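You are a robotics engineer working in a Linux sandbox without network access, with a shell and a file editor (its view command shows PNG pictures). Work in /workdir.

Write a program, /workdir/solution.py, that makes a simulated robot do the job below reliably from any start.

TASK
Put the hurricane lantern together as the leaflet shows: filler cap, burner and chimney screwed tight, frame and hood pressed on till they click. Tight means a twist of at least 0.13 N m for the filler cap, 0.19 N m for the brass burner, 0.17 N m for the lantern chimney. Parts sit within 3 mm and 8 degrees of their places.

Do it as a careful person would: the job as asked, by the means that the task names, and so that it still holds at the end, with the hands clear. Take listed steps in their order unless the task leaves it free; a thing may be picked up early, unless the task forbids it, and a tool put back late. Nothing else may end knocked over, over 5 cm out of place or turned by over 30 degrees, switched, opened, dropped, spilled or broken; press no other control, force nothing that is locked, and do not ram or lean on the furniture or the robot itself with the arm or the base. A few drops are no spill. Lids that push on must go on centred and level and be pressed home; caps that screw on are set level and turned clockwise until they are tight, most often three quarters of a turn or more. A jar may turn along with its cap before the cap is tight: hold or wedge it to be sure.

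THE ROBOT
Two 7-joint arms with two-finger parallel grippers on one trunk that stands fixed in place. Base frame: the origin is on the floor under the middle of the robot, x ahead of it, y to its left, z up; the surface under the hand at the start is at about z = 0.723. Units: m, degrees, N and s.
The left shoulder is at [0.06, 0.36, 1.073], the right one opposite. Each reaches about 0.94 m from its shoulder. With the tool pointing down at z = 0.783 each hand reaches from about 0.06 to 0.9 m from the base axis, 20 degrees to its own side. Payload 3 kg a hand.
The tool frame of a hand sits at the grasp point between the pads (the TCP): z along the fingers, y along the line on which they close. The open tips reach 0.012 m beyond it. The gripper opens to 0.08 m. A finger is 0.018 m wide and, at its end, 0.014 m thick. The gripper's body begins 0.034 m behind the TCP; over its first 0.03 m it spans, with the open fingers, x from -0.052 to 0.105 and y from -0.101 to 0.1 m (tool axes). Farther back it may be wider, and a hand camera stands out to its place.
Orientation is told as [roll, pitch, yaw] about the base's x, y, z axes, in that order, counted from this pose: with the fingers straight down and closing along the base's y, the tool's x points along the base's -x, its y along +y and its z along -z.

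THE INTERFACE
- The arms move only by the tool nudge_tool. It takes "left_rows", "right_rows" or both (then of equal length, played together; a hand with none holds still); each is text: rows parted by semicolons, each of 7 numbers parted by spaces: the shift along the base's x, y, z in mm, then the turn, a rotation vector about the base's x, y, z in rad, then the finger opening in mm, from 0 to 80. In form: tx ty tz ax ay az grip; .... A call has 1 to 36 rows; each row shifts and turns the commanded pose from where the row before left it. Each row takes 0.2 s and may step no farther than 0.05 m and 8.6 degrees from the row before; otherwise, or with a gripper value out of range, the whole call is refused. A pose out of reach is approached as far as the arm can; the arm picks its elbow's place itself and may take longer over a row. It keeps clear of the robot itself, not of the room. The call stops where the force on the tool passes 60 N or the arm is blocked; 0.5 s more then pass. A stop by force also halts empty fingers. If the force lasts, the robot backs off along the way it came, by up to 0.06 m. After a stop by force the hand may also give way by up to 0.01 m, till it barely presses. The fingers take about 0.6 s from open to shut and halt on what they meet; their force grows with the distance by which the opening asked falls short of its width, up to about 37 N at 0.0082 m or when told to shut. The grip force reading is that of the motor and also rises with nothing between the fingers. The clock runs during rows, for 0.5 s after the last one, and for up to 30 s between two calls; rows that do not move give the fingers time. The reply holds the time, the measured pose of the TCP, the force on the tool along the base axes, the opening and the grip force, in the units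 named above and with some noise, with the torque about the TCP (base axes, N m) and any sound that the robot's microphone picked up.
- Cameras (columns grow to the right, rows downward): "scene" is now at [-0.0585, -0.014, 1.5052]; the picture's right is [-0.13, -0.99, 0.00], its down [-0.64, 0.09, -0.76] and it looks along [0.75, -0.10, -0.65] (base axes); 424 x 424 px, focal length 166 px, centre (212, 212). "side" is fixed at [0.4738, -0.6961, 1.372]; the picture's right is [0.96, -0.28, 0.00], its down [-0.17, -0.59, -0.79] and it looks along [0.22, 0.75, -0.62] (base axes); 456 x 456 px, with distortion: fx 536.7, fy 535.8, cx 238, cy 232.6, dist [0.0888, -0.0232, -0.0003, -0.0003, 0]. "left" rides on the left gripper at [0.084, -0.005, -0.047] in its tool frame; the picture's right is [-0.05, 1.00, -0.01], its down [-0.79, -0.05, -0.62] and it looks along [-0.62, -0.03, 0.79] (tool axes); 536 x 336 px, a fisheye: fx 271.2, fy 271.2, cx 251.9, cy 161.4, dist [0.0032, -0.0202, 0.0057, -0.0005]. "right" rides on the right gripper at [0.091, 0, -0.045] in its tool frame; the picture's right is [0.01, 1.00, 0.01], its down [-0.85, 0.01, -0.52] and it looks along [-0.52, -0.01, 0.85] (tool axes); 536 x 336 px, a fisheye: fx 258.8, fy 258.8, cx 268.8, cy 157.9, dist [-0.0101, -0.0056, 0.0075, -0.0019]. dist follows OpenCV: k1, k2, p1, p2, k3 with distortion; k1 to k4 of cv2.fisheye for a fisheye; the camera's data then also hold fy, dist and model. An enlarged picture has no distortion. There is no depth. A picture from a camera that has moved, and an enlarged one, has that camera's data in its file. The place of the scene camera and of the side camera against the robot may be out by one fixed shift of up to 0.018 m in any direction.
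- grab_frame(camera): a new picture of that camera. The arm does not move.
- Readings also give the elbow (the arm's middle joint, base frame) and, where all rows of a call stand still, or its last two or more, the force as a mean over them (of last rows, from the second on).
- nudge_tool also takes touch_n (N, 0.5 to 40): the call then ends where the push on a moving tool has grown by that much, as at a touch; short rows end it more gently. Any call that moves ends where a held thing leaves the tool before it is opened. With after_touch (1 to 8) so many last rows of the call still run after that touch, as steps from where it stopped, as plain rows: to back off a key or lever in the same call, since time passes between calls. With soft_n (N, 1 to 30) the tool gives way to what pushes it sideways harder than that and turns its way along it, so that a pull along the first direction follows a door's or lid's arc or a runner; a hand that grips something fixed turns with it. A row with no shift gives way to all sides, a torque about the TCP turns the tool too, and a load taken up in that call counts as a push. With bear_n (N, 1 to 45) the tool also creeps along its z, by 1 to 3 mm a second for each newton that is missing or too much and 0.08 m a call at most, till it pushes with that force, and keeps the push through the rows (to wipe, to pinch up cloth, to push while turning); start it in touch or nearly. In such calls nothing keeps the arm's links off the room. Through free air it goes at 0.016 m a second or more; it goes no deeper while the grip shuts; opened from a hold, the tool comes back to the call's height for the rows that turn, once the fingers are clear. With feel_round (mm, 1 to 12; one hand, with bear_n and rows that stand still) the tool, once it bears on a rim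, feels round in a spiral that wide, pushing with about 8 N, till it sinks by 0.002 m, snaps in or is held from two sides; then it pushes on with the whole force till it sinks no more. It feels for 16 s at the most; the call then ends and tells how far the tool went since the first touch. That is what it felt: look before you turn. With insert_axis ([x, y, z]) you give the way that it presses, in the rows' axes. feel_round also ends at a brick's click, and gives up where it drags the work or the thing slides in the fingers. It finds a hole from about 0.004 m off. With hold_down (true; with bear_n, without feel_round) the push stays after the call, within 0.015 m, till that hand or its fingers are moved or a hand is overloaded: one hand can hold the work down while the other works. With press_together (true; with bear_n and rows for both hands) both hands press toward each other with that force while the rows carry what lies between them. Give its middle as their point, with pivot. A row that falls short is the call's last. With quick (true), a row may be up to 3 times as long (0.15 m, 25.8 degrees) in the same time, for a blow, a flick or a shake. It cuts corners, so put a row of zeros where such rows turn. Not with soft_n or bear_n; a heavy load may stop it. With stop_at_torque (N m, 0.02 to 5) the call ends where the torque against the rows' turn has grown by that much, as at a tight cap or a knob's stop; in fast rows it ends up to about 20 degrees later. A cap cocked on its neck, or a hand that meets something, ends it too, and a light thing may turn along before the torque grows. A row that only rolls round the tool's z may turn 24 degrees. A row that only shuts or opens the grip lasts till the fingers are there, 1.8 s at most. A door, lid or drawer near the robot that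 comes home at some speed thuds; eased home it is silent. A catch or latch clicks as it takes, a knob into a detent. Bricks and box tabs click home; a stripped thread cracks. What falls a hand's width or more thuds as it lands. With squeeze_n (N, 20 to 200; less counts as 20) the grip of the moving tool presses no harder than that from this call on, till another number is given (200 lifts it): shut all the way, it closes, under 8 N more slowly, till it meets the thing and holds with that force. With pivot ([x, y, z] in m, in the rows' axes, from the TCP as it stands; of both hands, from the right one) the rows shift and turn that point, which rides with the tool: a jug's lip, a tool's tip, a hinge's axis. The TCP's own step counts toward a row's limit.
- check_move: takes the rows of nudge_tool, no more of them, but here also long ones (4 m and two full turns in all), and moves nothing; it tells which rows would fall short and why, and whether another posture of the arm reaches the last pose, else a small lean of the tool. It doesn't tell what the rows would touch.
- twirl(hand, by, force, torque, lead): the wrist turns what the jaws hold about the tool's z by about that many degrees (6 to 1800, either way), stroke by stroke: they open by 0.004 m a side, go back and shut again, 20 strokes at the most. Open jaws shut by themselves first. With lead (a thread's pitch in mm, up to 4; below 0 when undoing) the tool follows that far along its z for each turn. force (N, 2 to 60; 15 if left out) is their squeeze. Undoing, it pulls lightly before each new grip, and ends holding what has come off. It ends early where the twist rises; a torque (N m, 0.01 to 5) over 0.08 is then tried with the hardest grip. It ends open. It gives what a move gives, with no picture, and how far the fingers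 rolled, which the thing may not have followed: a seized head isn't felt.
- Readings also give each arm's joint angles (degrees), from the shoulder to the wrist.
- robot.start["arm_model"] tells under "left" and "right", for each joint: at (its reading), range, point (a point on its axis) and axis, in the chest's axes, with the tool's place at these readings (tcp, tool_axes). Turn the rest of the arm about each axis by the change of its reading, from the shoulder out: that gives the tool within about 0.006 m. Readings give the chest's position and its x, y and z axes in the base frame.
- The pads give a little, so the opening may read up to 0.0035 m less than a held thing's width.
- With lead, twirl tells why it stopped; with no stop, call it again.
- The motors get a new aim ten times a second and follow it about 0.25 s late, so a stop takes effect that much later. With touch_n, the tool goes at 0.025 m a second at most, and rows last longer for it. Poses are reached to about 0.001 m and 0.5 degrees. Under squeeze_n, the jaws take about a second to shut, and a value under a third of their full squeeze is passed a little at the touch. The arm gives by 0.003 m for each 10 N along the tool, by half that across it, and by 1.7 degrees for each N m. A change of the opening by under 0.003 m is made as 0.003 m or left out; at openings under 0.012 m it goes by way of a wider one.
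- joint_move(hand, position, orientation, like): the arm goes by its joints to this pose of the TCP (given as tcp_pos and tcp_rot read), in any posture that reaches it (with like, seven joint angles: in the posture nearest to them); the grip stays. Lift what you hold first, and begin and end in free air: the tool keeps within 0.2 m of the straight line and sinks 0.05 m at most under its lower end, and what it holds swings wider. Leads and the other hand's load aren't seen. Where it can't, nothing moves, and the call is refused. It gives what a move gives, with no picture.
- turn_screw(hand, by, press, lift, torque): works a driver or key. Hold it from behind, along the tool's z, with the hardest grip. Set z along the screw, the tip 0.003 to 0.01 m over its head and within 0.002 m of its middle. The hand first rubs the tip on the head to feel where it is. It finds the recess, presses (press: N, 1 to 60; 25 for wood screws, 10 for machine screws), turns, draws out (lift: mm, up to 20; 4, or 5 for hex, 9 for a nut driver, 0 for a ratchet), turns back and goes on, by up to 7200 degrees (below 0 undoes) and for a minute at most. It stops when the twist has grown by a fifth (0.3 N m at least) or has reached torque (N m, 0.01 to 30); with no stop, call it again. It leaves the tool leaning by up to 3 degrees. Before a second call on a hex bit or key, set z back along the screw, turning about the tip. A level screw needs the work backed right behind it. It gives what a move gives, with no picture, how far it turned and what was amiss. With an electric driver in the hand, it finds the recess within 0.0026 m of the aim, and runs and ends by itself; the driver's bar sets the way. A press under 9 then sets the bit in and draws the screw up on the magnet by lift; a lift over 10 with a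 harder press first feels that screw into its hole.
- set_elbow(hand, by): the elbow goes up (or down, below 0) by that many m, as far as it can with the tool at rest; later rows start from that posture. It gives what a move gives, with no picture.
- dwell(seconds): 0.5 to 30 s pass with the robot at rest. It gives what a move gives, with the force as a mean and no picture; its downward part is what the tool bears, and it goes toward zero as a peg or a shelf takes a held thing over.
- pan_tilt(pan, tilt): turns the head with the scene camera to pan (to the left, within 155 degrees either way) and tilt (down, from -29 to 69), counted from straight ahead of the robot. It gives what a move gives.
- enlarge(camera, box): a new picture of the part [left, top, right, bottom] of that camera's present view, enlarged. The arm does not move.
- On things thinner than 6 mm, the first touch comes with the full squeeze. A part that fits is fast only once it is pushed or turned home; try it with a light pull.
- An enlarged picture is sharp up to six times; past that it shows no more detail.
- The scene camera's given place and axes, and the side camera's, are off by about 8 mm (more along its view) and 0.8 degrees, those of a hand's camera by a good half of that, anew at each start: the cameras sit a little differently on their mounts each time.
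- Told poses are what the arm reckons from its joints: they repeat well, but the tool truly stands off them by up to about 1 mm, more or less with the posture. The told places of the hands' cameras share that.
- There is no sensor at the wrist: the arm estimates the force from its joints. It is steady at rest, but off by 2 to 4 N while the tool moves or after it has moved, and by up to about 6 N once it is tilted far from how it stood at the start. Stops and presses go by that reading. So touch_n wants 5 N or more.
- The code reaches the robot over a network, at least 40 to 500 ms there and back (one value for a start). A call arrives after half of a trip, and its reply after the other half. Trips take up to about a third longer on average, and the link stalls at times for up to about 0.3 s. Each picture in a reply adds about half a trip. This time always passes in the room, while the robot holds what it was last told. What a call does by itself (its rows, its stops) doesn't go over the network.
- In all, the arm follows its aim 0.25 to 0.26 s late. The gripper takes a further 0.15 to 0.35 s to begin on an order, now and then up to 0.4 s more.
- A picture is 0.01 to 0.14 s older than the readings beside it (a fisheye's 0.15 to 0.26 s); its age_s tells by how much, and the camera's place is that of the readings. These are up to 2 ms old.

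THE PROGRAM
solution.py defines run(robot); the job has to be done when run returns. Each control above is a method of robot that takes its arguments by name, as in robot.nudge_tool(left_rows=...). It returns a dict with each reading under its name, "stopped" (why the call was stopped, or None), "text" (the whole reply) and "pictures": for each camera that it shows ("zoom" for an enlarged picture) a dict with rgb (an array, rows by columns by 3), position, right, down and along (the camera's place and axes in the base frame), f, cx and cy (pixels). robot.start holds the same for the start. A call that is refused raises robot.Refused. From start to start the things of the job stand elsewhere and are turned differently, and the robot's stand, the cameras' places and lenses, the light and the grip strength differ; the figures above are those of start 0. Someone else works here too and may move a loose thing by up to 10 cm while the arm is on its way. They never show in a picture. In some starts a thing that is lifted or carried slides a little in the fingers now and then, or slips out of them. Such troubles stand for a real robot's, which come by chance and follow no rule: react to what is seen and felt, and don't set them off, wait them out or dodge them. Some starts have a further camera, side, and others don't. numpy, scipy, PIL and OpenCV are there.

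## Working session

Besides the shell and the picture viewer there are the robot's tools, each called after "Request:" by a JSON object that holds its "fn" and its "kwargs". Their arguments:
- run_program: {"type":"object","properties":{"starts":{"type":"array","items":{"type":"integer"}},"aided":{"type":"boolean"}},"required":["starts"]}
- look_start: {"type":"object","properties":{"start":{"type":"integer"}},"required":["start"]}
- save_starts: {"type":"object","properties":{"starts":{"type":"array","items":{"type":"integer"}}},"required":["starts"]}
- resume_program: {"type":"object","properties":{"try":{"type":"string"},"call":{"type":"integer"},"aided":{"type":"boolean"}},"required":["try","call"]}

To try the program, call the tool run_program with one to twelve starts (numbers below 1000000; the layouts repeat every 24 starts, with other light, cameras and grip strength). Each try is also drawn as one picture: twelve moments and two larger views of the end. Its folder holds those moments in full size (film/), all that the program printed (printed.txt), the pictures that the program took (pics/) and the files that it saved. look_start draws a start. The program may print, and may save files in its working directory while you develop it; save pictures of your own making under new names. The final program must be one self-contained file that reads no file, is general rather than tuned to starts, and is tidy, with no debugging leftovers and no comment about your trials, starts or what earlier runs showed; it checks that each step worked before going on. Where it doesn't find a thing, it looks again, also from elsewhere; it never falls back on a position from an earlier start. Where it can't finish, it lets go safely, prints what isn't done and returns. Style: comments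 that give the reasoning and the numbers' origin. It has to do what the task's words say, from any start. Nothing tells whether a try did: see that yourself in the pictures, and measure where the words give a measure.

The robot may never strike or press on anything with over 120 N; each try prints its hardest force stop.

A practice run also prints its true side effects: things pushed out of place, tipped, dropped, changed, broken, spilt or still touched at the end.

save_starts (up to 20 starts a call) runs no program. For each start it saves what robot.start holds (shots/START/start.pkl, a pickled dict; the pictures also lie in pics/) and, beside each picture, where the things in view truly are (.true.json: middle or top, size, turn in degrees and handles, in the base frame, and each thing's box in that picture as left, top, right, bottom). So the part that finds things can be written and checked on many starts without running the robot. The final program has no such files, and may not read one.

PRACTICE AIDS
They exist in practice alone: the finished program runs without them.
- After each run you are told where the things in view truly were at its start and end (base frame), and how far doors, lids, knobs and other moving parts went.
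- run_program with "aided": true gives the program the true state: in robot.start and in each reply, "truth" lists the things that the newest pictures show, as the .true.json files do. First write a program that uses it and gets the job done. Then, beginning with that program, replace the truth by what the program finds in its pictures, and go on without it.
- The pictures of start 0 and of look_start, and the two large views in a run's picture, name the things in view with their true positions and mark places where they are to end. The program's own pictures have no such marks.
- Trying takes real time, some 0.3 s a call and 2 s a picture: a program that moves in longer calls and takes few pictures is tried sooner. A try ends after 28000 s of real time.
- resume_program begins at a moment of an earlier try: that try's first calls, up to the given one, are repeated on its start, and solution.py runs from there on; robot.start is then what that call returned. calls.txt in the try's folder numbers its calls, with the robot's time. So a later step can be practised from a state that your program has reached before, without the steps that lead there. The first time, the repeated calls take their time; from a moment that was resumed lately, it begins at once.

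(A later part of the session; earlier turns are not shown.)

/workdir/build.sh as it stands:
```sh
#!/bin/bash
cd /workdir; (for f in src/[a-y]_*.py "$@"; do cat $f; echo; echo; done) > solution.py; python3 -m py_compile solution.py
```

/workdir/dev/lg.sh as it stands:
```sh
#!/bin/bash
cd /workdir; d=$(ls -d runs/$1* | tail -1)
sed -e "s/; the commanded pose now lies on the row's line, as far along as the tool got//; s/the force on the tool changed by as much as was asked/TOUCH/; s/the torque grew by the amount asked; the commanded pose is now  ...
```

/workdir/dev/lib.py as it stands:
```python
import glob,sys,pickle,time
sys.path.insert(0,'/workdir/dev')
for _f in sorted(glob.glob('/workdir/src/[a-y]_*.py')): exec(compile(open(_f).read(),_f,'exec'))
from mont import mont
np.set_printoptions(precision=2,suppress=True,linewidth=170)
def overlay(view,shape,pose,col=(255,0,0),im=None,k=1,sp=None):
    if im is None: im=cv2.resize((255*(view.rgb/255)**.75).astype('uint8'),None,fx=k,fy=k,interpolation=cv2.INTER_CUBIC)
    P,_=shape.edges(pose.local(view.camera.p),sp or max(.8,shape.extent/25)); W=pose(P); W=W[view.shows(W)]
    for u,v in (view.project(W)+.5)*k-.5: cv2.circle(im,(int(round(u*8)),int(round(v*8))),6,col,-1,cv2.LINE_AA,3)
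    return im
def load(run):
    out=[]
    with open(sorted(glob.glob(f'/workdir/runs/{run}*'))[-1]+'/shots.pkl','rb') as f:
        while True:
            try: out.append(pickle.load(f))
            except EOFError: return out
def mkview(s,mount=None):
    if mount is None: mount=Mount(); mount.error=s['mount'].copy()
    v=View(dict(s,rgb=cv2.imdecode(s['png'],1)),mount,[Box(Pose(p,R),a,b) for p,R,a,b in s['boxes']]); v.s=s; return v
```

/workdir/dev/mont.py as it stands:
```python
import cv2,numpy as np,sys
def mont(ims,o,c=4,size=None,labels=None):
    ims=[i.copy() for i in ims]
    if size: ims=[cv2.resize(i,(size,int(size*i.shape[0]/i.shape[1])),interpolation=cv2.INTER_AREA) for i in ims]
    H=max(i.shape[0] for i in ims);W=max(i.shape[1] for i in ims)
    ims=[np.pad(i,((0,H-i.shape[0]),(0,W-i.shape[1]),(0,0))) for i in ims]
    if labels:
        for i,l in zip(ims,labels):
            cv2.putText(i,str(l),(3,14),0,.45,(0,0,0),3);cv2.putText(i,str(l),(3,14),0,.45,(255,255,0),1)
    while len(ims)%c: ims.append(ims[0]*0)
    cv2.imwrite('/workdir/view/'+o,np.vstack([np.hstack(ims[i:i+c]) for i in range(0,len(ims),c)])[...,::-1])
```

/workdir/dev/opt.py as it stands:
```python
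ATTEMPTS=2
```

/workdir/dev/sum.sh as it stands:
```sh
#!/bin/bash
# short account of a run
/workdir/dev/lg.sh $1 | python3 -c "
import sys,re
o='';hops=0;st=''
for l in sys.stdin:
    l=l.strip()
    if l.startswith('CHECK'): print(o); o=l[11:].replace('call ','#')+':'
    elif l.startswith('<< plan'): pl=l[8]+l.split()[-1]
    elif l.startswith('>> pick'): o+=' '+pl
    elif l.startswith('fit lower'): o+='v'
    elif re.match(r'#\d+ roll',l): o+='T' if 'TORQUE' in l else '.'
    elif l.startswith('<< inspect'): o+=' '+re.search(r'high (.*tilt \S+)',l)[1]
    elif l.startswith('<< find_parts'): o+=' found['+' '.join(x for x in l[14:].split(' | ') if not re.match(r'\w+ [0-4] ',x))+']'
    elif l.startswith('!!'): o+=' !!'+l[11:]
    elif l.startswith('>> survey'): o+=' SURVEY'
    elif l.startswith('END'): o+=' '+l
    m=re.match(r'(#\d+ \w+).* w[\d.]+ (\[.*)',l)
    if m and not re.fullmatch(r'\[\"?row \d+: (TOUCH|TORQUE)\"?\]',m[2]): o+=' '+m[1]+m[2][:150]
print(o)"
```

```bash
cd /workdir; dev/sum.sh 024; dev/lg.sh 024 | sed -n '/>> press_home frame/,$p' | cut -c1-170 | grep -v "travel\|check_hold\|pick\|locate" | awk 'NR<32 || NR>66'
```

```text
tank #356:
guard #357: r10v home off [1.2 -0.5 0.3] tilt 0.1
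frame #380: r50v #406 press_home[heard: snap, "row 6: TOUCH"] home off [0.2 -0.1 -1.4] tilt 0.4
chimney #412: l10v....T............TT. home off [-0.3 0.3 -0.1] tilt 0.3
hood #504: l0v #526 press[heard: snap] home off [-0.3 0.4 -0.5] tilt 0.3 END 586s {dwell: 5, nudge_tool: 525, enlarge: 39}
>> press_home frame (97s)
 fit measure_lantern tank [723.8 74.4 722.8] d [-0.3 -0.5 2.2] tilt 0.0 yaw -92.1 sup 0.39 err[-0.2 -0.6 1.8] t0
 #405 press_home t900/0.9 l [723.6 74.1 895.4] [0.2 0. -1.9] F[-0.7 -0.5 -1.2] Mz-0.12 w20.5 
 #406 press_home t903/2.5 l [723.8 73.5 889.] [0.2 0. -1.9] F[-0.3 -0.1 -0.8] Mz-0.03 w20.5 [heard: snap, "row 6: TOUCH"]
 #407 press_home t905/1.2 l [723.6 73.8 911.] [0.2 0. -1.9] F[-1.2 -0.8 -0.8] Mz-0.08 w20.5 
>> inspect frame (113s)
 fit measure_lantern tank [724. 74.4 722.3] d [0.1 -0. -0.5] tilt 0.0 yaw -92.2 sup 0.39 err[-0. -0.6 1.3] t0
 fit inspect frame [724.2 74.3 754.3] d [0.2 -0.1 -1.4] tilt 0.4 yaw -92.2 sup 0.62 err[-0.1 -0.5 0.1] t0
 fit inspect frame [724.2 74.3 754.3] d [0.2 -0.1 -6.4] tilt 0.4 yaw -92.2 sup 0.62 err[-0.1 -0.5 0.1] t0
 fit inspect frame [720.6 75.6 761.3] d [-3.3 1.2 -6.3] tilt 3.1 yaw -91.9 sup 0.21 err[-0.3 -0.5 6.2] t0
<< inspect frame high home off [0.2 -0.1 -1.4] tilt 0.4 T:tank [724, 75, 745] y-92 t0 z[721, 769] | T:frame [724, 75, 815] y87 t0 z[754, 875]
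 #412 assemble t916/1.2 {seconds: 0.5} 
CHECKPOINT chimney call 412
>> plan chimney (120s)
<< plan left lean 10
>> plan chimney (126s)
<< plan left lean 10
>> insert chimney (141s)
 fit lower tank [724.1 74.7 721.2] d [0.1 0.3 -1.1] tilt 0.0 yaw -92.0 sup 0.42 err[0.1 -0.3 0.2] t0
 #427 lower t946/1.9 l [724.8 73.7 903.9] [-0.2 -10. -17.2] F[0.1 0.5 -0.7] Mz0.0 w48.4 
 #428 lower t949/4.6 l [725.2 73.9 897.9] [-0.2 -10. -17.2] F[-1.1 0.5 2.5] Mz-0.02 w48.4 
 #429 ease t951/4.6 l [725.2 73.4 897.8] [-0.1 -10. -17.2] F[-0.3 0.5 -1.3] Mz-0.01 w63.5 
 #430 release t953/1.2 l [724.9 73.9 922.8] [-0.1 -10. -17.2] F[-0.1 1. -0.1] Mz-0.13 w63.5 
>> screw chimney (160s)
 #432 screw t960/4.8 l [723.9 74.7 896.6] [0.2 0.1 49.8] F[-0.9 -0.2 -1.1] Mz0.04 w48.4 
 #433 press t962/5.8 l [723.6 74.8 896.5] [0.1 0. 49.8] F[0.1 -0.3 12.6] Mz0.03 w48.4 
 #434 press t964/4.8 l [723.4 74.8 896.5] [0. -0.1 49.8] F[1.2 -0.1 18.5] Mz0.0 w48.4 
 #435 roll t969/17.9 l [723.3 74.2 895.9] [0.3 -0.6 -54.] F[0.1 -1.5 16.4] Mz-0.08 w48.4 
 #436 ease t972/7.1 l [723.3 74.2 895.9] [0.2 -0.5 -54.] F[0. -0.3 0.9] Mz-0.09 w58.3 
 #437 roll t974/1.6 l [723.1 73.4 895.5] [-0.6 -0.2 49.8] F[1.2 -1.5 -0.6] Mz0.08 w58.3 
 fit screw tank [723.1 74.7 721.2] d [-1. -0. 0.] tilt 0.0 yaw -92.4 sup 0.41 err[0.1 -0.3 0.2] t0
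 fit screw tank [719.7 76.8 721.2] d [-0.3 0.7 0.] tilt 0.0 yaw -91.7 sup 0.42 err[-0.3 -0.2 0.2] t0
 #475 screw t1058/4.4 l [719.8 76.9 893.] [0.1 0. 50.3] F[-0.2 -1.5 0.3] Mz0.04 w47.4 
 #476 press t1060/6.0 l [719.6 76.9 892.9] [0. -0.1 50.3] F[0.9 -1.7 14.1] Mz0.03 w47.4 
 #477 press t1061/4.7 l [719.4 77.1 892.9] [0. -0.1 50.3] F[2.7 -3. 18.1] Mz0.04 w47.4 
 #478 roll t1066/16.0 l [719.3 76.5 892.3] [0.2 -0.5 -53.8] F[-0.4 -1.5 15.6] Mz-0.03 w47.4 
 #479 ease t1068/5.9 l [719.4 76.7 891.4] [0.2 -0.4 -53.8] F[0. -0.6 -0.1] Mz-0.07 w58.6 
 #480 roll t1070/1.3 l [719.5 76.7 891.7] [-0.7 0. 50.4] F[-0.4 -0.5 -0.3] Mz0.06 w58.6 
 fit screw tank [719.2 77. 721.2] d [-0.5 0.2 0.] tilt 0.0 yaw -91.8 sup 0.42 err[0.2 0. 0.2] t0
 #482 screw t1074/4.2 l [719.7 76.7 892.5] [0. 0. 49.8] F[-0.2 -1.1 0.3] Mz-0.02 w48.4 
 #483 press t1076/5.6 l [719. 77.1 892.4] [-0.1 -0.1 49.8] F[1.2 -1.2 14.] Mz0.03 w48.4 
 #484 press t1078/5.0 l [719. 77.2 892.4] [-0.1 -0.1 49.8] F[0.5 -2.1 18.6] Mz0.04 w48.4 
 #485 roll t1082/14.0 l [718.9 76.9 891.9] [0.2 -0.4 -54.] F[-1. -1.3 16.3] Mz0.04 w48.4 
 #486 ease t1084/5.4 l [718.7 76.9 891.8] [0.1 -0.4 -54.] F[-0.8 -1.2 0.1] Mz-0.08 w58.3 
 #487 roll t1086/1.3 l [719.3 77.1 891.1] [-0.4 -0.2 49.9] F[0.9 -0.8 -0.4] Mz0.1 w58.3 
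 fit screw tank [718.8 77.2 721.2] d [-0.3 0.2 0.] tilt 0.0 yaw -91.8 sup 0.42 err[-0.2 -0.8 0.2] t0
 #489 screw t1090/4.4 l [719.1 77.4 892.] [0. 0.2 49.9] F[-0.2 -1.3 0.2] Mz0.04 w48.0 
 #490 press t1092/5.9 l [718.8 77.5 892.] [-0.1 0.2 49.9] F[1.1 -1.5 14.] Mz0.05 w48.0 
 #491 press t1094/4.3 l [718.6 77.6 892.] [-0.2 0.1 49.9] F[3. -2.3 17.7] Mz0.06 w48.0 
 #492 roll t1095/5.8 l [718.6 77.9 892.] [-0.1 0. 34.2] F[-0.2 -0.7 0.4] Mz0.08 w48.0 [row 3: TORQUE]
 #493 press t1097/5.4 l [718.2 77.9 891.7] [-0.2 -0.2 34.2] F[2.3 -1.1 18.1] Mz0.08 w48.0 
 #494 press t1099/4.6 l [718. 78. 891.7] [-0.2 -0.2 34.2] F[2.6 -2.3 21.6] Mz0.1 w48.0 
 #495 roll t1100/3.7 l [718.9 77.7 891.9] [-0.2 -0.2 33.6] F[0.3 -1.7 1.] Mz0.06 w48.0 [row 2: TORQUE]
 #496 ease t1102/4.2 l [718.9 77.8 891.8] [-0.1 -0.2 33.6] F[0. -1. 0.1] Mz0.05 w58.9 
 #497 roll t1104/0.8 l [719. 77.7 891.9] [-0.1 -0.2 33.6] F[0. -1. 0.2] Mz0.04 w58.9 
 fit screw tank [718.8 77.6 721.2] d [-0.1 0.3 -0.] tilt 0.0 yaw -94.9 sup 0.43 err[0.8 -0.4 0.2] t0
 #499 screw t1107/1.6 l [718.8 77.5 916.4] [-0.1 -0.2 33.6] F[-1. -0.8 -0.6] Mz-0.02 w58.9 
>> inspect chimney (513s)
 fit measure_lantern tank [718.9 77.1 721.5] d [0.1 -0.5 0.3] tilt 0.0 yaw -94.5 sup 0.43 err[0.9 -0.9 0.5] t0
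 fit inspect chimney [718.6 77.4 868.3] d [-0.3 0.3 -0.1] tilt 0.3 sup 0.63 err[0.6 -0.6 0.2] t0
 fit inspect chimney [718.6 77.4 868.3] d [-0.3 0.3 -5.1] tilt 0.3 sup 0.63 err[0.6 -0.6 0.2] t0
 fit inspect chimney [721.4 76.8 880.1] d [2.5 -0.3 -0.3] tilt 2.6 sup 0.10 err[2.6 -1.4 10.9] t0
<< inspect chimney high home off [-0.3 0.3 -0.1] tilt 0.3 T:tank [718, 78, 745] y-95 t0 z[721, 769] | T:chimney [718, 78, 884] y84 t0 z[868, 901]
 #504 assemble t1118/1.3 {seconds: 0.5} 
CHECKPOINT hood call 504
>> plan hood (522s)
<< plan left lean 0
>> plan hood (529s)
<< plan left lean 0
>> insert hood (540s)
 fit lower tank [718.7 77.4 721.1] d [-0.2 0.4 -0.4] tilt 0.0 yaw -94.6 sup 0.45 err[0.7 -0.6 0.1] t0
 #519 lower t1149/1.7 l [718.7 78.3 933.8] [0.1 0. -19.5] F[-0.2 0.5 0.3] Mz0.14 w18.0 
 #520 lower t1151/4.0 l [718.9 77.6 924.4] [0.3 0. -19.5] F[-1.4 0.1 4.1] Mz0.04 w18.0 
 #521 ease t1153/4.1 l [718.7 77.9 923.4] [0.2 0.1 -19.5] F[-0.2 -0.1 0.8] Mz0.04 w35.0 
 #522 release t1155/1.1 l [719. 78. 948.5] [0.2 0.1 -19.5] F[0.1 0.3 -0.1] Mz-0.08 w35.0 
>> press_home hood (557s)
 #524 press_home t1160/1.0 l [719.5 77.3 941.4] [0.2 0.1 -4.6] F[-0.5 -1.1 0.2] Mz0.0 w0.0 
 #525 press_home t1162/3.0 l [719.8 77.3 937.7] [0.2 0.1 -4.5] F[-1.4 0. 1.5] Mz0.09 w0.0 ["row 5: TOUCH"]
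 #526 press t1163/4.7 l [718.5 77.6 936.4] [0. -0.4 -4.6] F[1.3 -1.6 8.] Mz0.12 w0.0 [heard: snap]
 #527 press t1165/4.4 l [718.3 77.7 936.4] [-0.1 -0.5 -4.6] F[2.9 -1.8 10.7] Mz0.14 w0.0 
 #528 press_home t1168/4.0 l [718.8 77.7 957.] [-0.1 -0.1 -4.6] F[0.2 -0.5 -1.] Mz-0.11 w0.0 
>> inspect hood (576s)
 fit measure_lantern tank [718.3 77.4 721.6] d [-0.5 -0. 0.5] tilt 0.0 yaw -94.4 sup 0.41 err[0.3 -0.6 0.6] t0
 fit inspect hood [717.9 77.8 893.7] d [-0.3 0.4 -0.5] tilt 0.3 sup 0.61 err[0. -0.2 0.5] t0
 fit inspect hood [717.9 77.8 893.7] d [-0.3 0.4 -5.5] tilt 0.3 sup 0.61 err[0. -0.2 0.5] t0
 fit inspect hood [717.9 77.8 893.7] d [-0.3 0.4 -12.5] tilt 0.3 sup 0.61 err[0. -0.2 0.6] t0
<< inspect hood high home off [-0.3 0.4 -0.5] tilt 0.3 T:tank [718, 78, 745] y-95 t0 z[721, 769] | T:hood [718, 78, 908] y-73 t0 z[893, 923]
END 586s {dwell: 5, nudge_tool: 525, enlarge: 39}
```

```bash
cd /workdir; dev/lg.sh 024 | sed -n '/>> screw chimney/,/inspect chimney/p' | grep "roll\|screw t" | cut -c1-130 | head -24; cd dev; python3 - <<'E'
from lib import *
print([(s['call'],s['truth']['chimney']['foot_top_z'][0],s['truth']['chimney']['yaw'],s['truth']['chimney']['tilt']) for s in load('024') if s['part']=='chimney' and s['call']>425])
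print(load('024')[-1]['truth']['chimney'])
E
```

```text
 #432 screw t960/4.8 l [723.9 74.7 896.6] [0.2 0.1 49.8] F[-0.9 -0.2 -1.1] Mz0.04 w48.4 
 #435 roll t969/17.9 l [723.3 74.2 895.9] [0.3 -0.6 -54.] F[0.1 -1.5 16.4] Mz-0.08 w48.4 
 #437 roll t974/1.6 l [723.1 73.4 895.5] [-0.6 -0.2 49.8] F[1.2 -1.5 -0.6] Mz0.08 w58.3 
 fit screw tank [723.1 74.7 721.2] d [-1. -0. 0.] tilt 0.0 yaw -92.4 sup 0.41 err[0.1 -0.3 0.2] t0
 #439 screw t978/5.3 l [723.3 74.8 896.6] [0.1 -0.2 49.5] F[-0.1 -0.6 -0.1] Mz0.04 w47.7 
 #441 roll t984/14.5 l [722.7 74.9 896.1] [0.3 -0.4 -54.4] F[2.7 -0.2 14.2] Mz-0.1 w47.7 
 #443 roll t988/1.6 l [722.5 74.7 896.2] [-0.4 -0.2 49.3] F[-0.3 -0.8 -1.7] Mz-0.04 w58.6 
 fit screw tank [722.5 75.1 721.2] d [-0.7 0.5 0.] tilt 0.0 yaw -92.2 sup 0.41 err[0.5 0.1 0.2] t0
 #445 screw t992/5.3 l [722. 75.4 895.4] [-0.1 0.1 49.8] F[2. 0.4 0.8] Mz-0.07 w48.4 
 #448 roll t997/5.7 l [721.5 75.3 895.2] [-0.2 -0.2 30.2] F[0. -0.1 1.7] Mz0.07 w48.4 [row 3: TORQUE]
 #451 roll t1003/6.8 l [721.2 75.4 895.1] [-0.3 -0.6 24.2] F[-0.6 0.1 22.6] Mz0.02 w48.4 
 #453 roll t1007/0.9 l [721.3 75.6 894.1] [-0.2 -0.6 24.2] F[0.2 0.4 0.5] Mz-0.04 w58.3 
 fit screw tank [721.4 75.6 721.2] d [-1.1 0.5 -0.] tilt 0.0 yaw -91.6 sup 0.44 err[0.4 -0.4 0.2] t0
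 #455 screw t1012/4.9 l [721.2 75.8 894.8] [0. -0.1 50.6] F[-0.1 0.6 -0.7] Mz0.09 w48.4 
 #457 roll t1018/12.3 l [720.9 75.7 894.3] [0.1 -0.5 -53.6] F[1.5 -1.5 12.5] Mz0.06 w48.4 
 #459 roll t1022/1.5 l [721.1 75.8 894.] [-0.4 -0.2 50.6] F[-0.6 -0.6 -1.7] Mz0.12 w58.6 
 fit screw tank [720.7 76.2 721.2] d [-0.7 0.5 0.] tilt 0.0 yaw -91.5 sup 0.41 err[-0.3 0.2 0.2] t0
 #461 screw t1026/5.1 l [720.6 76.3 895.] [0. 0.2 50.5] F[-0.3 -0.4 2.] Mz0.13 w47.4 
 #465 roll t1035/14.2 l [720.2 76.1 894.5] [0.1 -0.3 -53.4] F[-0.8 -1.9 20.5] Mz0.04 w47.4 
 #467 roll t1040/1.5 l [719.8 76.5 894.4] [-0.5 0. 50.6] F[0.2 -0.8 0.1] Mz-0.06 w58.3 
 fit screw tank [720. 76.2 721.2] d [-0.7 0. 0.] tilt 0.0 yaw -91.6 sup 0.42 err[-0. -0.8 0.2] t0
 #469 screw t1043/4.1 l [719.5 76.6 894.] [0.3 0. 50.6] F[-0.5 -1.2 -0.5] Mz-0.01 w48.4 
 #471 roll t1049/14.3 l [719.6 76.7 893.3] [0.4 -0.4 -53.4] F[-0.6 0.2 12.9] Mz0.01 w48.4 
 #473 roll t1054/1.5 l [720.1 77. 892.8] [-0.3 -0.4 50.3] F[-1.2 -0.6 -0.4] Mz0.09 w58.6 
[(426, 0.887, 134.0, 0), (438, 0.871, 30.0, 0), (444, 0.871, -74.0, 0), (454, 0.871, -99.0, 0), (460, 0.87, 157.0, 0), (468, 0.869, 53.0, 0), (474, 0.869, -51.0, 0), (481, 0.868, -156.0, 0), (488, 0.868, 101.0, 0), (498, 0.868, 84.0, 0), (501, 0.868, 84.0, 0), (503, 0.868, 84.0, 0)]
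{'name': 'lantern chimney', 'centre': [0.718, 0.078, 0.884], 'size': [0.049, 0.049, 0.034], 'yaw': 84.0, 'tilt': 0, 'foot_top_z': [0.868, 0.901]}
```

```bash
cd /workdir; for d in runs/018* runs/008*; do echo $d $(ls -l --time-style=+%T -t $d/pics | awk '{print $6}' | grep . | sed -n '1p;$p') $(ls -l --time-style=+%T $d/printed.txt | awk '{print $6}'); done; nproc
```

```text
runs/018_start24 00:00:00 00:00:00 23:03:41
runs/018_start25 00:00:00 00:00:00 23:02:58
runs/018_start26 00:00:00 00:00:00 23:04:44
runs/018_start27 00:00:00 00:00:00 23:04:29
runs/018_start28 00:00:00 00:00:00 23:03:07
runs/018_start29 00:00:00 00:00:00 23:04:35
runs/018_start30 00:00:00 00:00:00 23:04:28
runs/018_start31 00:00:00 00:00:00 23:04:07
runs/018_start32 00:00:00 00:00:00 23:03:55
runs/018_start33 00:00:00 00:00:00 23:02:52
runs/018_start34 00:00:00 00:00:00 23:03:16
runs/018_start35 00:00:00 00:00:00 23:04:19
runs/008_start0 00:00:00 00:00:00 22:15:41
runs/008_start16 00:00:00 00:00:00 22:15:47
runs/008_start3 00:00:00 00:00:00 22:15:46
runs/008_start9 00:00:00 00:00:00 22:15:46
2
```

```bash
cd /workdir; echo "ATTEMPTS=3" > dev/opt.py; ./build.sh dev/dbg.py dev/opt.py; df -h . | tail -1; free -g | head -2; du -sh runs/021_start8
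```

```text
/dev/vda        252G  2.8G   79G   4% /
               total        used        free      shared  buff/cache   available
Mem:               3           0           3           0           0           3
98M	runs/021_start8
```

Request:
{"fn": "run_program", "kwargs": {"starts": [6,10,13,4,22,3], "aided": true}}

```text
start 6: the program ran to its end; ended at 1162 s after 617 calls; force stops 0; side effects: none; picture: runs/025_start6/film.png
truly, at the start (base frame, m): lantern tank middle [0.787, 0.105, 0.749], turned 2.0 degrees; wick holder middle [0.81, 0.228, 0.752], turned -45.0 degrees; burner cone middle [0.667, 0.009, 0.75], turned 69.0 degrees; globe plate middle [0.83, 0.319, 0.742], turned 170.0 degrees; glass globe middle [0.794, -0.07, 0.762], turned -44.0 degrees; wire guard middle [0.844, -0.225, 0.75], turned 150.0 degrees; filler cap middle [0.604, -0.141, 0.727], turned 145.0 degrees; brass burner middle [0.602, 0.236, 0.735], turned -21.0 degrees; lantern frame middle [0.717, -0.137, 0.784], turned -49.0 degrees; lantern chimney middle [0.904, 0.253, 0.742], turned -83.0 degrees; lantern hood middle [0.67, 0.156, 0.74], turned -79.0 degrees; yellow baby t-shirt middle [0.813, -0.432, 0.756], its own corners (two of the hem, then the upper outer ends) [[0.78, -0.453, 0.73], [0.764, -0.389, 0.725], [0.771, -0.373, 0.724], [0.879, -0.481, 0.724]], the middle of its top edge [0.801, -0.396, 0.757], 21% lying open; pink washing basket middle [0.808, -0.427, 0.749], turned -89.0 degrees; grey felt board middle [0.784, 0.055, 0.742], turned -90.0 degrees; teal pile middle [0.789, 0.511, 0.77], turned -89.0 degrees; folded baby t-shirt middle [0.796, 0.51, 0.749], turned -88.0 degrees
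truly, at the end (base frame, m): lantern tank middle [0.742, 0.088, 0.749], turned -58.0 degrees; wick holder middle [0.742, 0.088, 0.778], turned -43.0 degrees; burner cone middle [0.742, 0.088, 0.782], turned 71.0 degrees; globe plate middle [0.741, 0.088, 0.787], turned 157.0 degrees; glass globe middle [0.74, 0.088, 0.821], turned 2.0 degrees; wire guard middle [0.741, 0.088, 0.809], turned -158.0 degrees; filler cap middle [0.707, 0.067, 0.765], turned 25.0 degrees; brass burner middle [0.742, 0.088, 0.773], turned -26.0 degrees; lantern frame middle [0.742, 0.088, 0.816], turned -58.0 degrees; lantern chimney middle [0.742, 0.088, 0.882], turned 85.0 degrees; lantern hood middle [0.742, 0.088, 0.904], turned -32.0 degrees; teal pile middle [0.789, 0.511, 0.77], turned -89.0 degrees; folded baby t-shirt middle [0.796, 0.51, 0.749], turned -88.0 degrees; yellow baby t-shirt middle [0.813, -0.432, 0.756], its own corners (two of the hem, then the upper outer ends) [[0.78, -0.453, 0.73], [0.764, -0.389, 0.725], [0.771, -0.373, 0.724], [0.879, -0.481, 0.724]], the middle of its top edge [0.801, -0.396, 0.757], 21% lying open
The lantern is together.
calls 617 1791s

start 10: the program ran to its end; ended at 1279 s after 633 calls; force stops 0; side effects: none; picture: runs/025_start10/film.png
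truly, at the start (base frame, m): lantern tank middle [0.8, -0.063, 0.757], turned 83.0 degrees; wick holder middle [0.911, 0.175, 0.753], turned -96.0 degrees; burner cone middle [0.746, 0.217, 0.758], turned 18.0 degrees; globe plate middle [0.813, 0.178, 0.749], turned -113.0 degrees; glass globe middle [0.816, -0.188, 0.769], turned -177.0 degrees; wire guard middle [0.793, -0.327, 0.757], turned 61.0 degrees; filler cap middle [0.694, -0.087, 0.741], turned -143.0 degrees; brass burner middle [0.58, -0.069, 0.742], turned 99.0 degrees; lantern frame middle [0.666, -0.348, 0.753], turned -58.0 degrees; lantern chimney middle [0.686, -0.159, 0.75], turned 21.0 degrees; lantern hood middle [0.59, 0.05, 0.741], turned -163.0 degrees; teal pile middle [0.797, 0.387, 0.778], turned -92.0 degrees; folded baby t-shirt middle [0.804, 0.385, 0.757], turned -92.0 degrees; grey felt board middle [0.757, -0.08, 0.749], turned -92.0 degrees; folded baby t-shirt middle [0.8, 0.387, 0.737], turned -93.0 degrees; yellow baby t-shirt middle [0.769, -0.556, 0.764], its own corners (two of the hem, then the upper outer ends) [[0.734, -0.575, 0.738], [0.721, -0.511, 0.733], [0.73, -0.495, 0.732], [0.832, -0.609, 0.732]], the middle of its top edge [0.759, -0.52, 0.765], 21% lying open
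truly, at the end (base frame, m): lantern tank middle [0.704, 0.047, 0.757], turned -92.0 degrees; wick holder middle [0.703, 0.048, 0.786], turned -113.0 degrees; burner cone middle [0.704, 0.048, 0.789], turned 16.0 degrees; globe plate middle [0.704, 0.048, 0.794], turned -134.0 degrees; glass globe middle [0.704, 0.047, 0.828], turned -149.0 degrees; wire guard middle [0.705, 0.048, 0.815], turned 103.0 degrees; filler cap middle [0.664, 0.048, 0.773], turned 165.0 degrees; brass burner middle [0.704, 0.047, 0.78], turned 88.0 degrees; lantern frame middle [0.704, 0.047, 0.822], turned 88.0 degrees; lantern chimney middle [0.704, 0.047, 0.887], turned 139.0 degrees; lantern hood middle [0.704, 0.047, 0.91], turned 151.0 degrees; teal pile middle [0.797, 0.387, 0.778], turned -92.0 degrees; yellow baby t-shirt middle [0.769, -0.556, 0.764], its own corners (two of the hem, then the upper outer ends) [[0.734, -0.575, 0.738], [0.721, -0.511, 0.733], [0.73, -0.495, 0.732], [0.832, -0.609, 0.732]], the middle of its top edge [0.759, -0.52, 0.765], 21% lying open; pink washing basket middle [0.763, -0.551, 0.756], turned -92.0 degrees; folded baby t-shirt middle [0.804, 0.385, 0.757], turned -92.0 degrees; folded baby t-shirt middle [0.8, 0.387, 0.737], turned -93.0 degrees
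The lantern is together.
calls 633 1796s

start 13: the program ran to its end; ended at 627 s after 334 calls; force stops 0; side effects: none; picture: runs/025_start13/film.png
truly, at the start (base frame, m): lantern tank middle [0.836, 0.153, 0.749], turned 177.0 degrees; wick holder middle [0.766, 0.45, 0.737], turned 163.0 degrees; burner cone middle [0.595, 0.369, 0.75], turned 157.0 degrees; globe plate middle [0.784, 0.36, 0.742], turned -96.0 degrees; glass globe middle [0.888, -0.061, 0.763], turned -84.0 degrees; wire guard middle [0.84, -0.207, 0.75], turned -45.0 degrees; filler cap middle [0.62, 0.214, 0.733], turned -63.0 degrees; brass burner middle [0.682, 0.246, 0.741], turned -48.0 degrees; lantern frame middle [0.722, -0.159, 0.747], turned 90.0 degrees; lantern chimney middle [0.662, -0.018, 0.742], turned 5.0 degrees; lantern hood middle [0.664, 0.108, 0.74], turned -140.0 degrees; yellow baby t-shirt middle [0.844, -0.39, 0.755], its own corners (two of the hem, then the upper outer ends) [[0.813, -0.413, 0.729], [0.791, -0.351, 0.724], [0.797, -0.335, 0.723], [0.915, -0.433, 0.724]], the middle of its top edge [0.829, -0.355, 0.756], 21% lying open; teal pile middle [0.737, 0.548, 0.768], turned -84.0 degrees; pink washing basket middle [0.838, -0.385, 0.749], turned -84.0 degrees; folded baby t-shirt middle [0.744, 0.547, 0.748], turned -83.0 degrees; folded baby t-shirt middle [0.739, 0.548, 0.728], turned -85.0 degrees
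truly, at the end (base frame, m): lantern tank middle [0.769, 0.165, 0.749], turned -76.0 degrees; wick holder middle [0.766, 0.45, 0.737], turned 163.0 degrees; burner cone middle [0.595, 0.369, 0.75], turned 157.0 degrees; globe plate middle [0.784, 0.36, 0.742], turned -96.0 degrees; glass globe middle [0.887, -0.061, 0.763], turned -84.0 degrees; wire guard middle [0.84, -0.207, 0.75], turned -45.0 degrees; filler cap middle [0.728, 0.154, 0.766], turned -93.0 degrees; brass burner middle [0.769, 0.165, 0.775], turned -15.0 degrees; lantern frame middle [0.722, -0.159, 0.747], turned 90.0 degrees; lantern chimney middle [0.662, -0.018, 0.742], turned 5.0 degrees; lantern hood middle [0.664, 0.108, 0.74], turned -140.0 degrees; teal pile middle [0.737, 0.548, 0.768], turned -84.0 degrees; folded baby t-shirt middle [0.744, 0.547, 0.748], turned -83.0 degrees; folded baby t-shirt middle [0.74, 0.549, 0.728], turned -84.0 degrees
wick: no hand can get at it
wick: no hand can get at it
wick: no hand can get at it
Not put on: wick, cone, plate, globe, guard, frame, chimney, hood
calls 334 1282s

start 4: the program ran to its end; ended at 1119 s after 585 calls; force stops 0; side effects: none; picture: runs/025_start4/film.png
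truly, at the start (base frame, m): lantern tank middle [0.791, 0.069, 0.75], turned -88.0 degrees; wick holder middle [0.644, 0.401, 0.746], turned -16.0 degrees; burner cone middle [0.759, -0.075, 0.751], turned 28.0 degrees; globe plate middle [0.793, 0.331, 0.742], turned -31.0 degrees; glass globe middle [0.845, -0.079, 0.763], turned -144.0 degrees; wire guard middle [0.853, -0.215, 0.75], turned 12.0 degrees; filler cap middle [0.677, 0.098, 0.734], turned 137.0 degrees; brass burner middle [0.607, 0.256, 0.74], turned 130.0 degrees; lantern frame middle [0.677, -0.189, 0.744], turned 159.0 degrees; lantern chimney middle [0.845, 0.231, 0.743], turned -173.0 degrees; lantern hood middle [0.583, 0.139, 0.734], turned -12.0 degrees; yellow baby t-shirt middle [0.823, -0.408, 0.756], its own corners (two of the hem, then the upper outer ends) [[0.791, -0.43, 0.731], [0.772, -0.367, 0.726], [0.778, -0.351, 0.725], [0.892, -0.453, 0.725]], the middle of its top edge [0.809, -0.373, 0.758], 21% lying open; pink washing basket middle [0.817, -0.403, 0.75], turned -86.0 degrees; grey felt board middle [0.763, 0.064, 0.742], turned -86.0 degrees
truly, at the end (base frame, m): lantern tank middle [0.676, 0.191, 0.75], turned -67.0 degrees; wick holder middle [0.676, 0.191, 0.779], turned 22.0 degrees; burner cone middle [0.677, 0.191, 0.783], turned 66.0 degrees; globe plate middle [0.677, 0.191, 0.787], turned -39.0 degrees; glass globe middle [0.677, 0.19, 0.822], turned -105.0 degrees; wire guard middle [0.677, 0.191, 0.81], turned 78.0 degrees; filler cap middle [0.639, 0.175, 0.766], turned -36.0 degrees; brass burner middle [0.676, 0.191, 0.774], turned -67.0 degrees; lantern frame middle [0.676, 0.191, 0.817], turned 113.0 degrees; lantern chimney middle [0.676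, 0.191, 0.883], turned -60.0 degrees; lantern hood middle [0.676, 0.191, 0.905], turned -49.0 degrees; teal pile middle [0.755, 0.534, 0.77], turned -86.0 degrees; folded baby t-shirt middle [0.762, 0.532, 0.75], turned -86.0 degrees; folded baby t-shirt middle [0.758, 0.534, 0.73], turned -87.0 degrees
The lantern is together.
calls 585 1621s

start 22: the program ran to its end; ended at 492 s after 283 calls; force stops 0; side effects: hl filler is still touched; hl burner is still touched; picture: runs/025_start22/film.png
truly, at the start (base frame, m): lantern tank middle [0.808, 0.155, 0.759], turned 84.0 degrees; wick holder middle [0.768, 0.295, 0.762], turned 149.0 degrees; burner cone middle [0.585, 0.438, 0.757], turned -19.0 degrees; globe plate middle [0.785, 0.411, 0.752], turned -141.0 degrees; glass globe middle [0.778, 0.006, 0.772], turned -137.0 degrees; wire guard middle [0.814, -0.148, 0.759], turned 145.0 degrees; filler cap middle [0.621, 0.244, 0.743], turned -73.0 degrees; brass burner middle [0.703, 0.314, 0.751], turned -116.0 degrees; lantern frame middle [0.679, -0.101, 0.755], turned -64.0 degrees; lantern chimney middle [0.664, 0.055, 0.752], turned 88.0 degrees; lantern hood middle [0.528, 0.224, 0.744], turned 130.0 degrees; grey felt board middle [0.747, 0.151, 0.752], turned -88.0 degrees
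truly, at the end (base frame, m): lantern tank middle [0.449, 0.395, 0.988], turned -25.0 degrees; wick holder middle [0.768, 0.294, 0.762], turned 149.0 degrees; burner cone middle [0.584, 0.438, 0.757], turned -19.0 degrees; globe plate middle [0.785, 0.411, 0.752], turned -141.0 degrees; glass globe middle [0.778, 0.006, 0.772], turned -137.0 degrees; wire guard middle [0.814, -0.148, 0.759], turned 145.0 degrees; filler cap middle [0.433, 0.359, 1.006], turned 122.0 degrees; brass burner middle [0.451, 0.395, 1.015], turned 46.0 degrees; lantern frame middle [0.679, -0.101, 0.755], turned -64.0 degrees; lantern chimney middle [0.664, 0.055, 0.752], turned 88.0 degrees; lantern hood middle [0.528, 0.224, 0.744], turned 130.0 degrees; yellow baby t-shirt middle [0.795, -0.323, 0.766], its own corners (two of the hem, then the upper outer ends) [[0.762, -0.344, 0.741], [0.744, -0.281, 0.736], [0.751, -0.265, 0.735], [0.862, -0.37, 0.735]], the middle of its top edge [0.782, -0.287, 0.768], 21% lying open; teal pile middle [0.753, 0.62, 0.78], turned -88.0 degrees; pink washing basket middle [0.789, -0.318, 0.76], turned -88.0 degrees; folded baby t-shirt middle [0.76, 0.618, 0.76], turned -87.0 degrees
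burner: the lantern is not where it was seen
burner: the lantern is not where it was seen
burner: the lantern is not where it was seen
Not put on: burner, wick, cone, plate, globe, guard, frame, chimney, hood
calls 283 679s

start 3: the program ran to its end; ended at 1212 s after 630 calls; force stops 0; side effects: none; picture: runs/025_start3/film.png
truly, at the start (base frame, m): lantern tank middle [0.778, 0.093, 0.758], turned -98.0 degrees; wick holder middle [0.678, 0.332, 0.761], turned -114.0 degrees; burner cone middle [0.642, 0.004, 0.759], turned 168.0 degrees; globe plate middle [0.794, 0.365, 0.751], turned 35.0 degrees; glass globe middle [0.752, -0.059, 0.771], turned 23.0 degrees; wire guard middle [0.92, -0.184, 0.756], turned 163.0 degrees; filler cap middle [0.558, 0.277, 0.736], turned -31.0 degrees; brass burner middle [0.56, 0.14, 0.744], turned 103.0 degrees; lantern frame middle [0.734, -0.186, 0.754], turned -75.0 degrees; lantern chimney middle [0.744, 0.191, 0.751], turned -111.0 degrees; lantern hood middle [0.645, 0.272, 0.749], turned -166.0 degrees; grey felt board middle [0.755, 0.101, 0.751], turned -88.0 degrees; yellow baby t-shirt middle [0.815, -0.37, 0.765], its own corners (two of the hem, then the upper outer ends) [[0.782, -0.392, 0.739], [0.763, -0.329, 0.734], [0.769, -0.313, 0.733], [0.884, -0.415, 0.733]], the middle of its top edge [0.801, -0.335, 0.766], 21% lying open
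truly, at the end (base frame, m): lantern tank middle [0.711, 0.056, 0.758], turned 150.0 degrees; wick holder middle [0.711, 0.056, 0.787], turned -86.0 degrees; burner cone middle [0.711, 0.055, 0.791], turned 150.0 degrees; globe plate middle [0.711, 0.056, 0.795], turned 18.0 degrees; glass globe middle [0.712, 0.057, 0.83], turned 18.0 degrees; wire guard middle [0.712, 0.056, 0.817], turned 156.0 degrees; filler cap middle [0.731, 0.091, 0.774], turned -73.0 degrees; brass burner middle [0.711, 0.056, 0.782], turned 131.0 degrees; lantern frame middle [0.675, 0.077, 0.773], turned 58.0 degrees; lantern chimney middle [0.744, 0.191, 0.751], turned -111.0 degrees; lantern hood middle [0.645, 0.272, 0.749], turned -166.0 degrees; teal pile middle [0.74, 0.571, 0.779], turned -86.0 degrees; folded baby t-shirt middle [0.747, 0.57, 0.759], turned -85.0 degrees; folded baby t-shirt middle [0.742, 0.571, 0.739], turned -87.0 degrees; yellow baby t-shirt middle [0.815, -0.37, 0.765], its own corners (two of the hem, then the upper outer ends) [[0.782, -0.392, 0.739], [0.763, -0.329, 0.734], [0.769, -0.313, 0.733], [0.884, -0.415, 0.733]], the middle of its top edge [0.801, -0.335, 0.766], 21% lying open
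burner: the lantern is not where it was seen
frame: it is not on its seat
frame: it is nowhere to be seen
frame: it is nowhere to be seen
Not put on: frame, chimney, hood
calls 630 1594s
```

```bash
cd /workdir; for s in 6 10 13 4 22 3; do echo "== $s"; dev/sum.sh 025_start$s | cut -c1-700; done
```

```text
== 6

tank #1: found[] l0
cap #64: l0v..T..T......T....T......TT. home off [-0. -0. 0.8] tilt 0.5
burner #167: l0vT....T..T..T......T......T..T..T..T..T..TT. home off [0.2 -0.1 -0.2] tilt 0.5
wick #318: l0v home off [-1.3 -0.3 -0.1] tilt 1.9
cone #341: l0v home off [0.7 0.3 0.2] tilt 0.2
plate #364: l0v home off [0.3 0.3 0.1] tilt 0.2
globe #388: r10v home off [0.8 -1.3 -0.1] tilt 0.4
guard #416: r10v home off [0.5 -0.6 -0.2] tilt 0.2
frame #439: r20v #470 press[heard: snap] home off [0.2 -0.2 -0.4] tilt 0.2
chimney #477: l30v........T..........T..TT. home off [-0.2 -0.1 0.4] tilt 0.1
hood #583: l20v #610 press[heard: snap] home off [-0.1 -0. 0.] tilt 0.4 END 1791s {dwell: 9, nudge_tool: 1575, enlarge: 114}
== 10

tank #1: found[guard 11 t1/0] r10 r0
cap #78: r0v........T....T....T..TT. home off [-0. -0.1 0.5] tilt 0.3
burner #177: l0v........T............T....TT. home off [0.4 -0.2 -0.7] tilt 0.9
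wick #290: l30v home off [-1.7 1. -0.3] tilt 2.1
cone #313: l0v home off [0.7 0.3 -0.5] tilt 0.2
plate #336: l0v home off [1. 0.1 -0.2] tilt 0.3
globe #360: r0vvvvv home off [-0.1 -1.5 -0.1] tilt 0.0
guard #408: r0v home off [-0.1 -1.5 -0.3] tilt 0.0
frame #431: r-45v #463 press[heard: snap] home off [0.2 -0.1 -0.1] tilt 0.2
chimney #470: r0v......T....T........T....TT. home off [-0. -0.1 0.3] tilt 0.3
hood #599: l0v #626 press[heard: snap] home off [-0.2 -0.2 0.2] tilt 0.3 END 1796s {dwell: 10, nudge_tool: 1557, enlarge: 138}
== 13

tank #1: found[] l10
cap #64: l0v..........T....T..T..TT. home off [0.1 0. 0.3] tilt 0.0
burner #157: l0v......T..T..T..T..T........T..TT. home off [0.2 -0.1 -0.4] tilt 0.6
wick #279: !!plan no hand can get at it T:wick [766, 450, 737] y163 t52 z[713, 762] SURVEY found[] !!plan no hand can get at it T:wick [766, 450, 737] y163 t52 z[713, 762] SURVEY found[] !!plan no hand can get at it T:wick [766, 450, 737] y163 t52 z[713, 762] END 1282s {dwell: 3, nudge_tool: 1117, enlarge: 81}
== 4

tank #1: found[] l10
cap #64: l0v............T..T..TT. home off [-0.1 -0.2 0.5] tilt 0.8
burner #149: l-15v..T....T........T....T..........T..TT. home off [0.3 0. -0.3] tilt 1.0
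wick #282: l-45v home off [-0.8 -0. -0.7] tilt 0.9
cone #305: l20v home off [0.7 -0.5 -0.5] tilt 0.1
plate #328: l0v home off [-0.8 -1.2 -0.2] tilt 0.5
globe #352: r20vv home off [1.9 1.5 -0.2] tilt 0.7
guard #385: r10v home off [1.5 1.1 -0.4] tilt 0.3
frame #408: r40v #435 press[heard: snap] home off [0.5 -0. -0.5] tilt 0.3
chimney #441: l10v..T..T................T..T..TT. home off [-0.1 -0.1 0.5] tilt 0.3
hood #556: l10v #579 press[heard: snap] home off [0.1 -0.1 -0.4] tilt 0.2 END 1621s {dwell: 9, nudge_tool: 1419, enlarge: 118}
== 22

tank #1: found[] l0
cap #64: l0vT......T........TT. home off [-0.1 -0.2 0.6] tilt 1.4
burner #143: l0v..T......T..T..T..TT. !!inspect the lantern is not where it was seen T:burner [686, 135, 889] y53 t3 z[873, 905] SURVEY !!survey the lantern is not where it was seen SURVEY !!survey the lantern is not where it was seen END 679s {dwell: 2, nudge_tool: 536, enlarge: 72}
== 3

tank #1: found[] l0
cap #64: l0vT........T....T..TT. home off [0. -0.3 0.5] tilt 0.9
burner #146: l0v........T..T..T......T....T..T..T......T.... !!screw the lantern is not where it was seen T:burner [709, 58, 782] y-137 t0 z[767, 797] SURVEY found[burner none] home off [-0.1 -0.1 0.1] tilt 0.2TT. home off [0.1 -0.1 -0.] tilt 0.6
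wick #344: l10v home off [-0.4 0.1 -0.3] tilt 0.5
cone #367: l0v home off [0.2 -0.1 0.2] tilt 0.2
plate #390: l0v home off [0.2 0. 0.3] tilt 0.2
globe #414: r0v home off [-0. 1. -0.2] tilt 0.1
guard #442: r50v home off [0.8 -1.3 -0.1] tilt 0.2
frame #465: r-45vvvvvvvvvvvvvvvv !!press_home it is not on its seat T:frame [675, 77, 773] y58 t101 z[726, 821] SURVEY found[frame none] missing off [-711. -56.7 -766.4] tilt 0.0 SURVEY found[frame none] missing off [-710.9 -56.7 -766.4] tilt 0.0 END 1594s {dwell: 7, nudge_tool: 1282, enlarge: 171}
```

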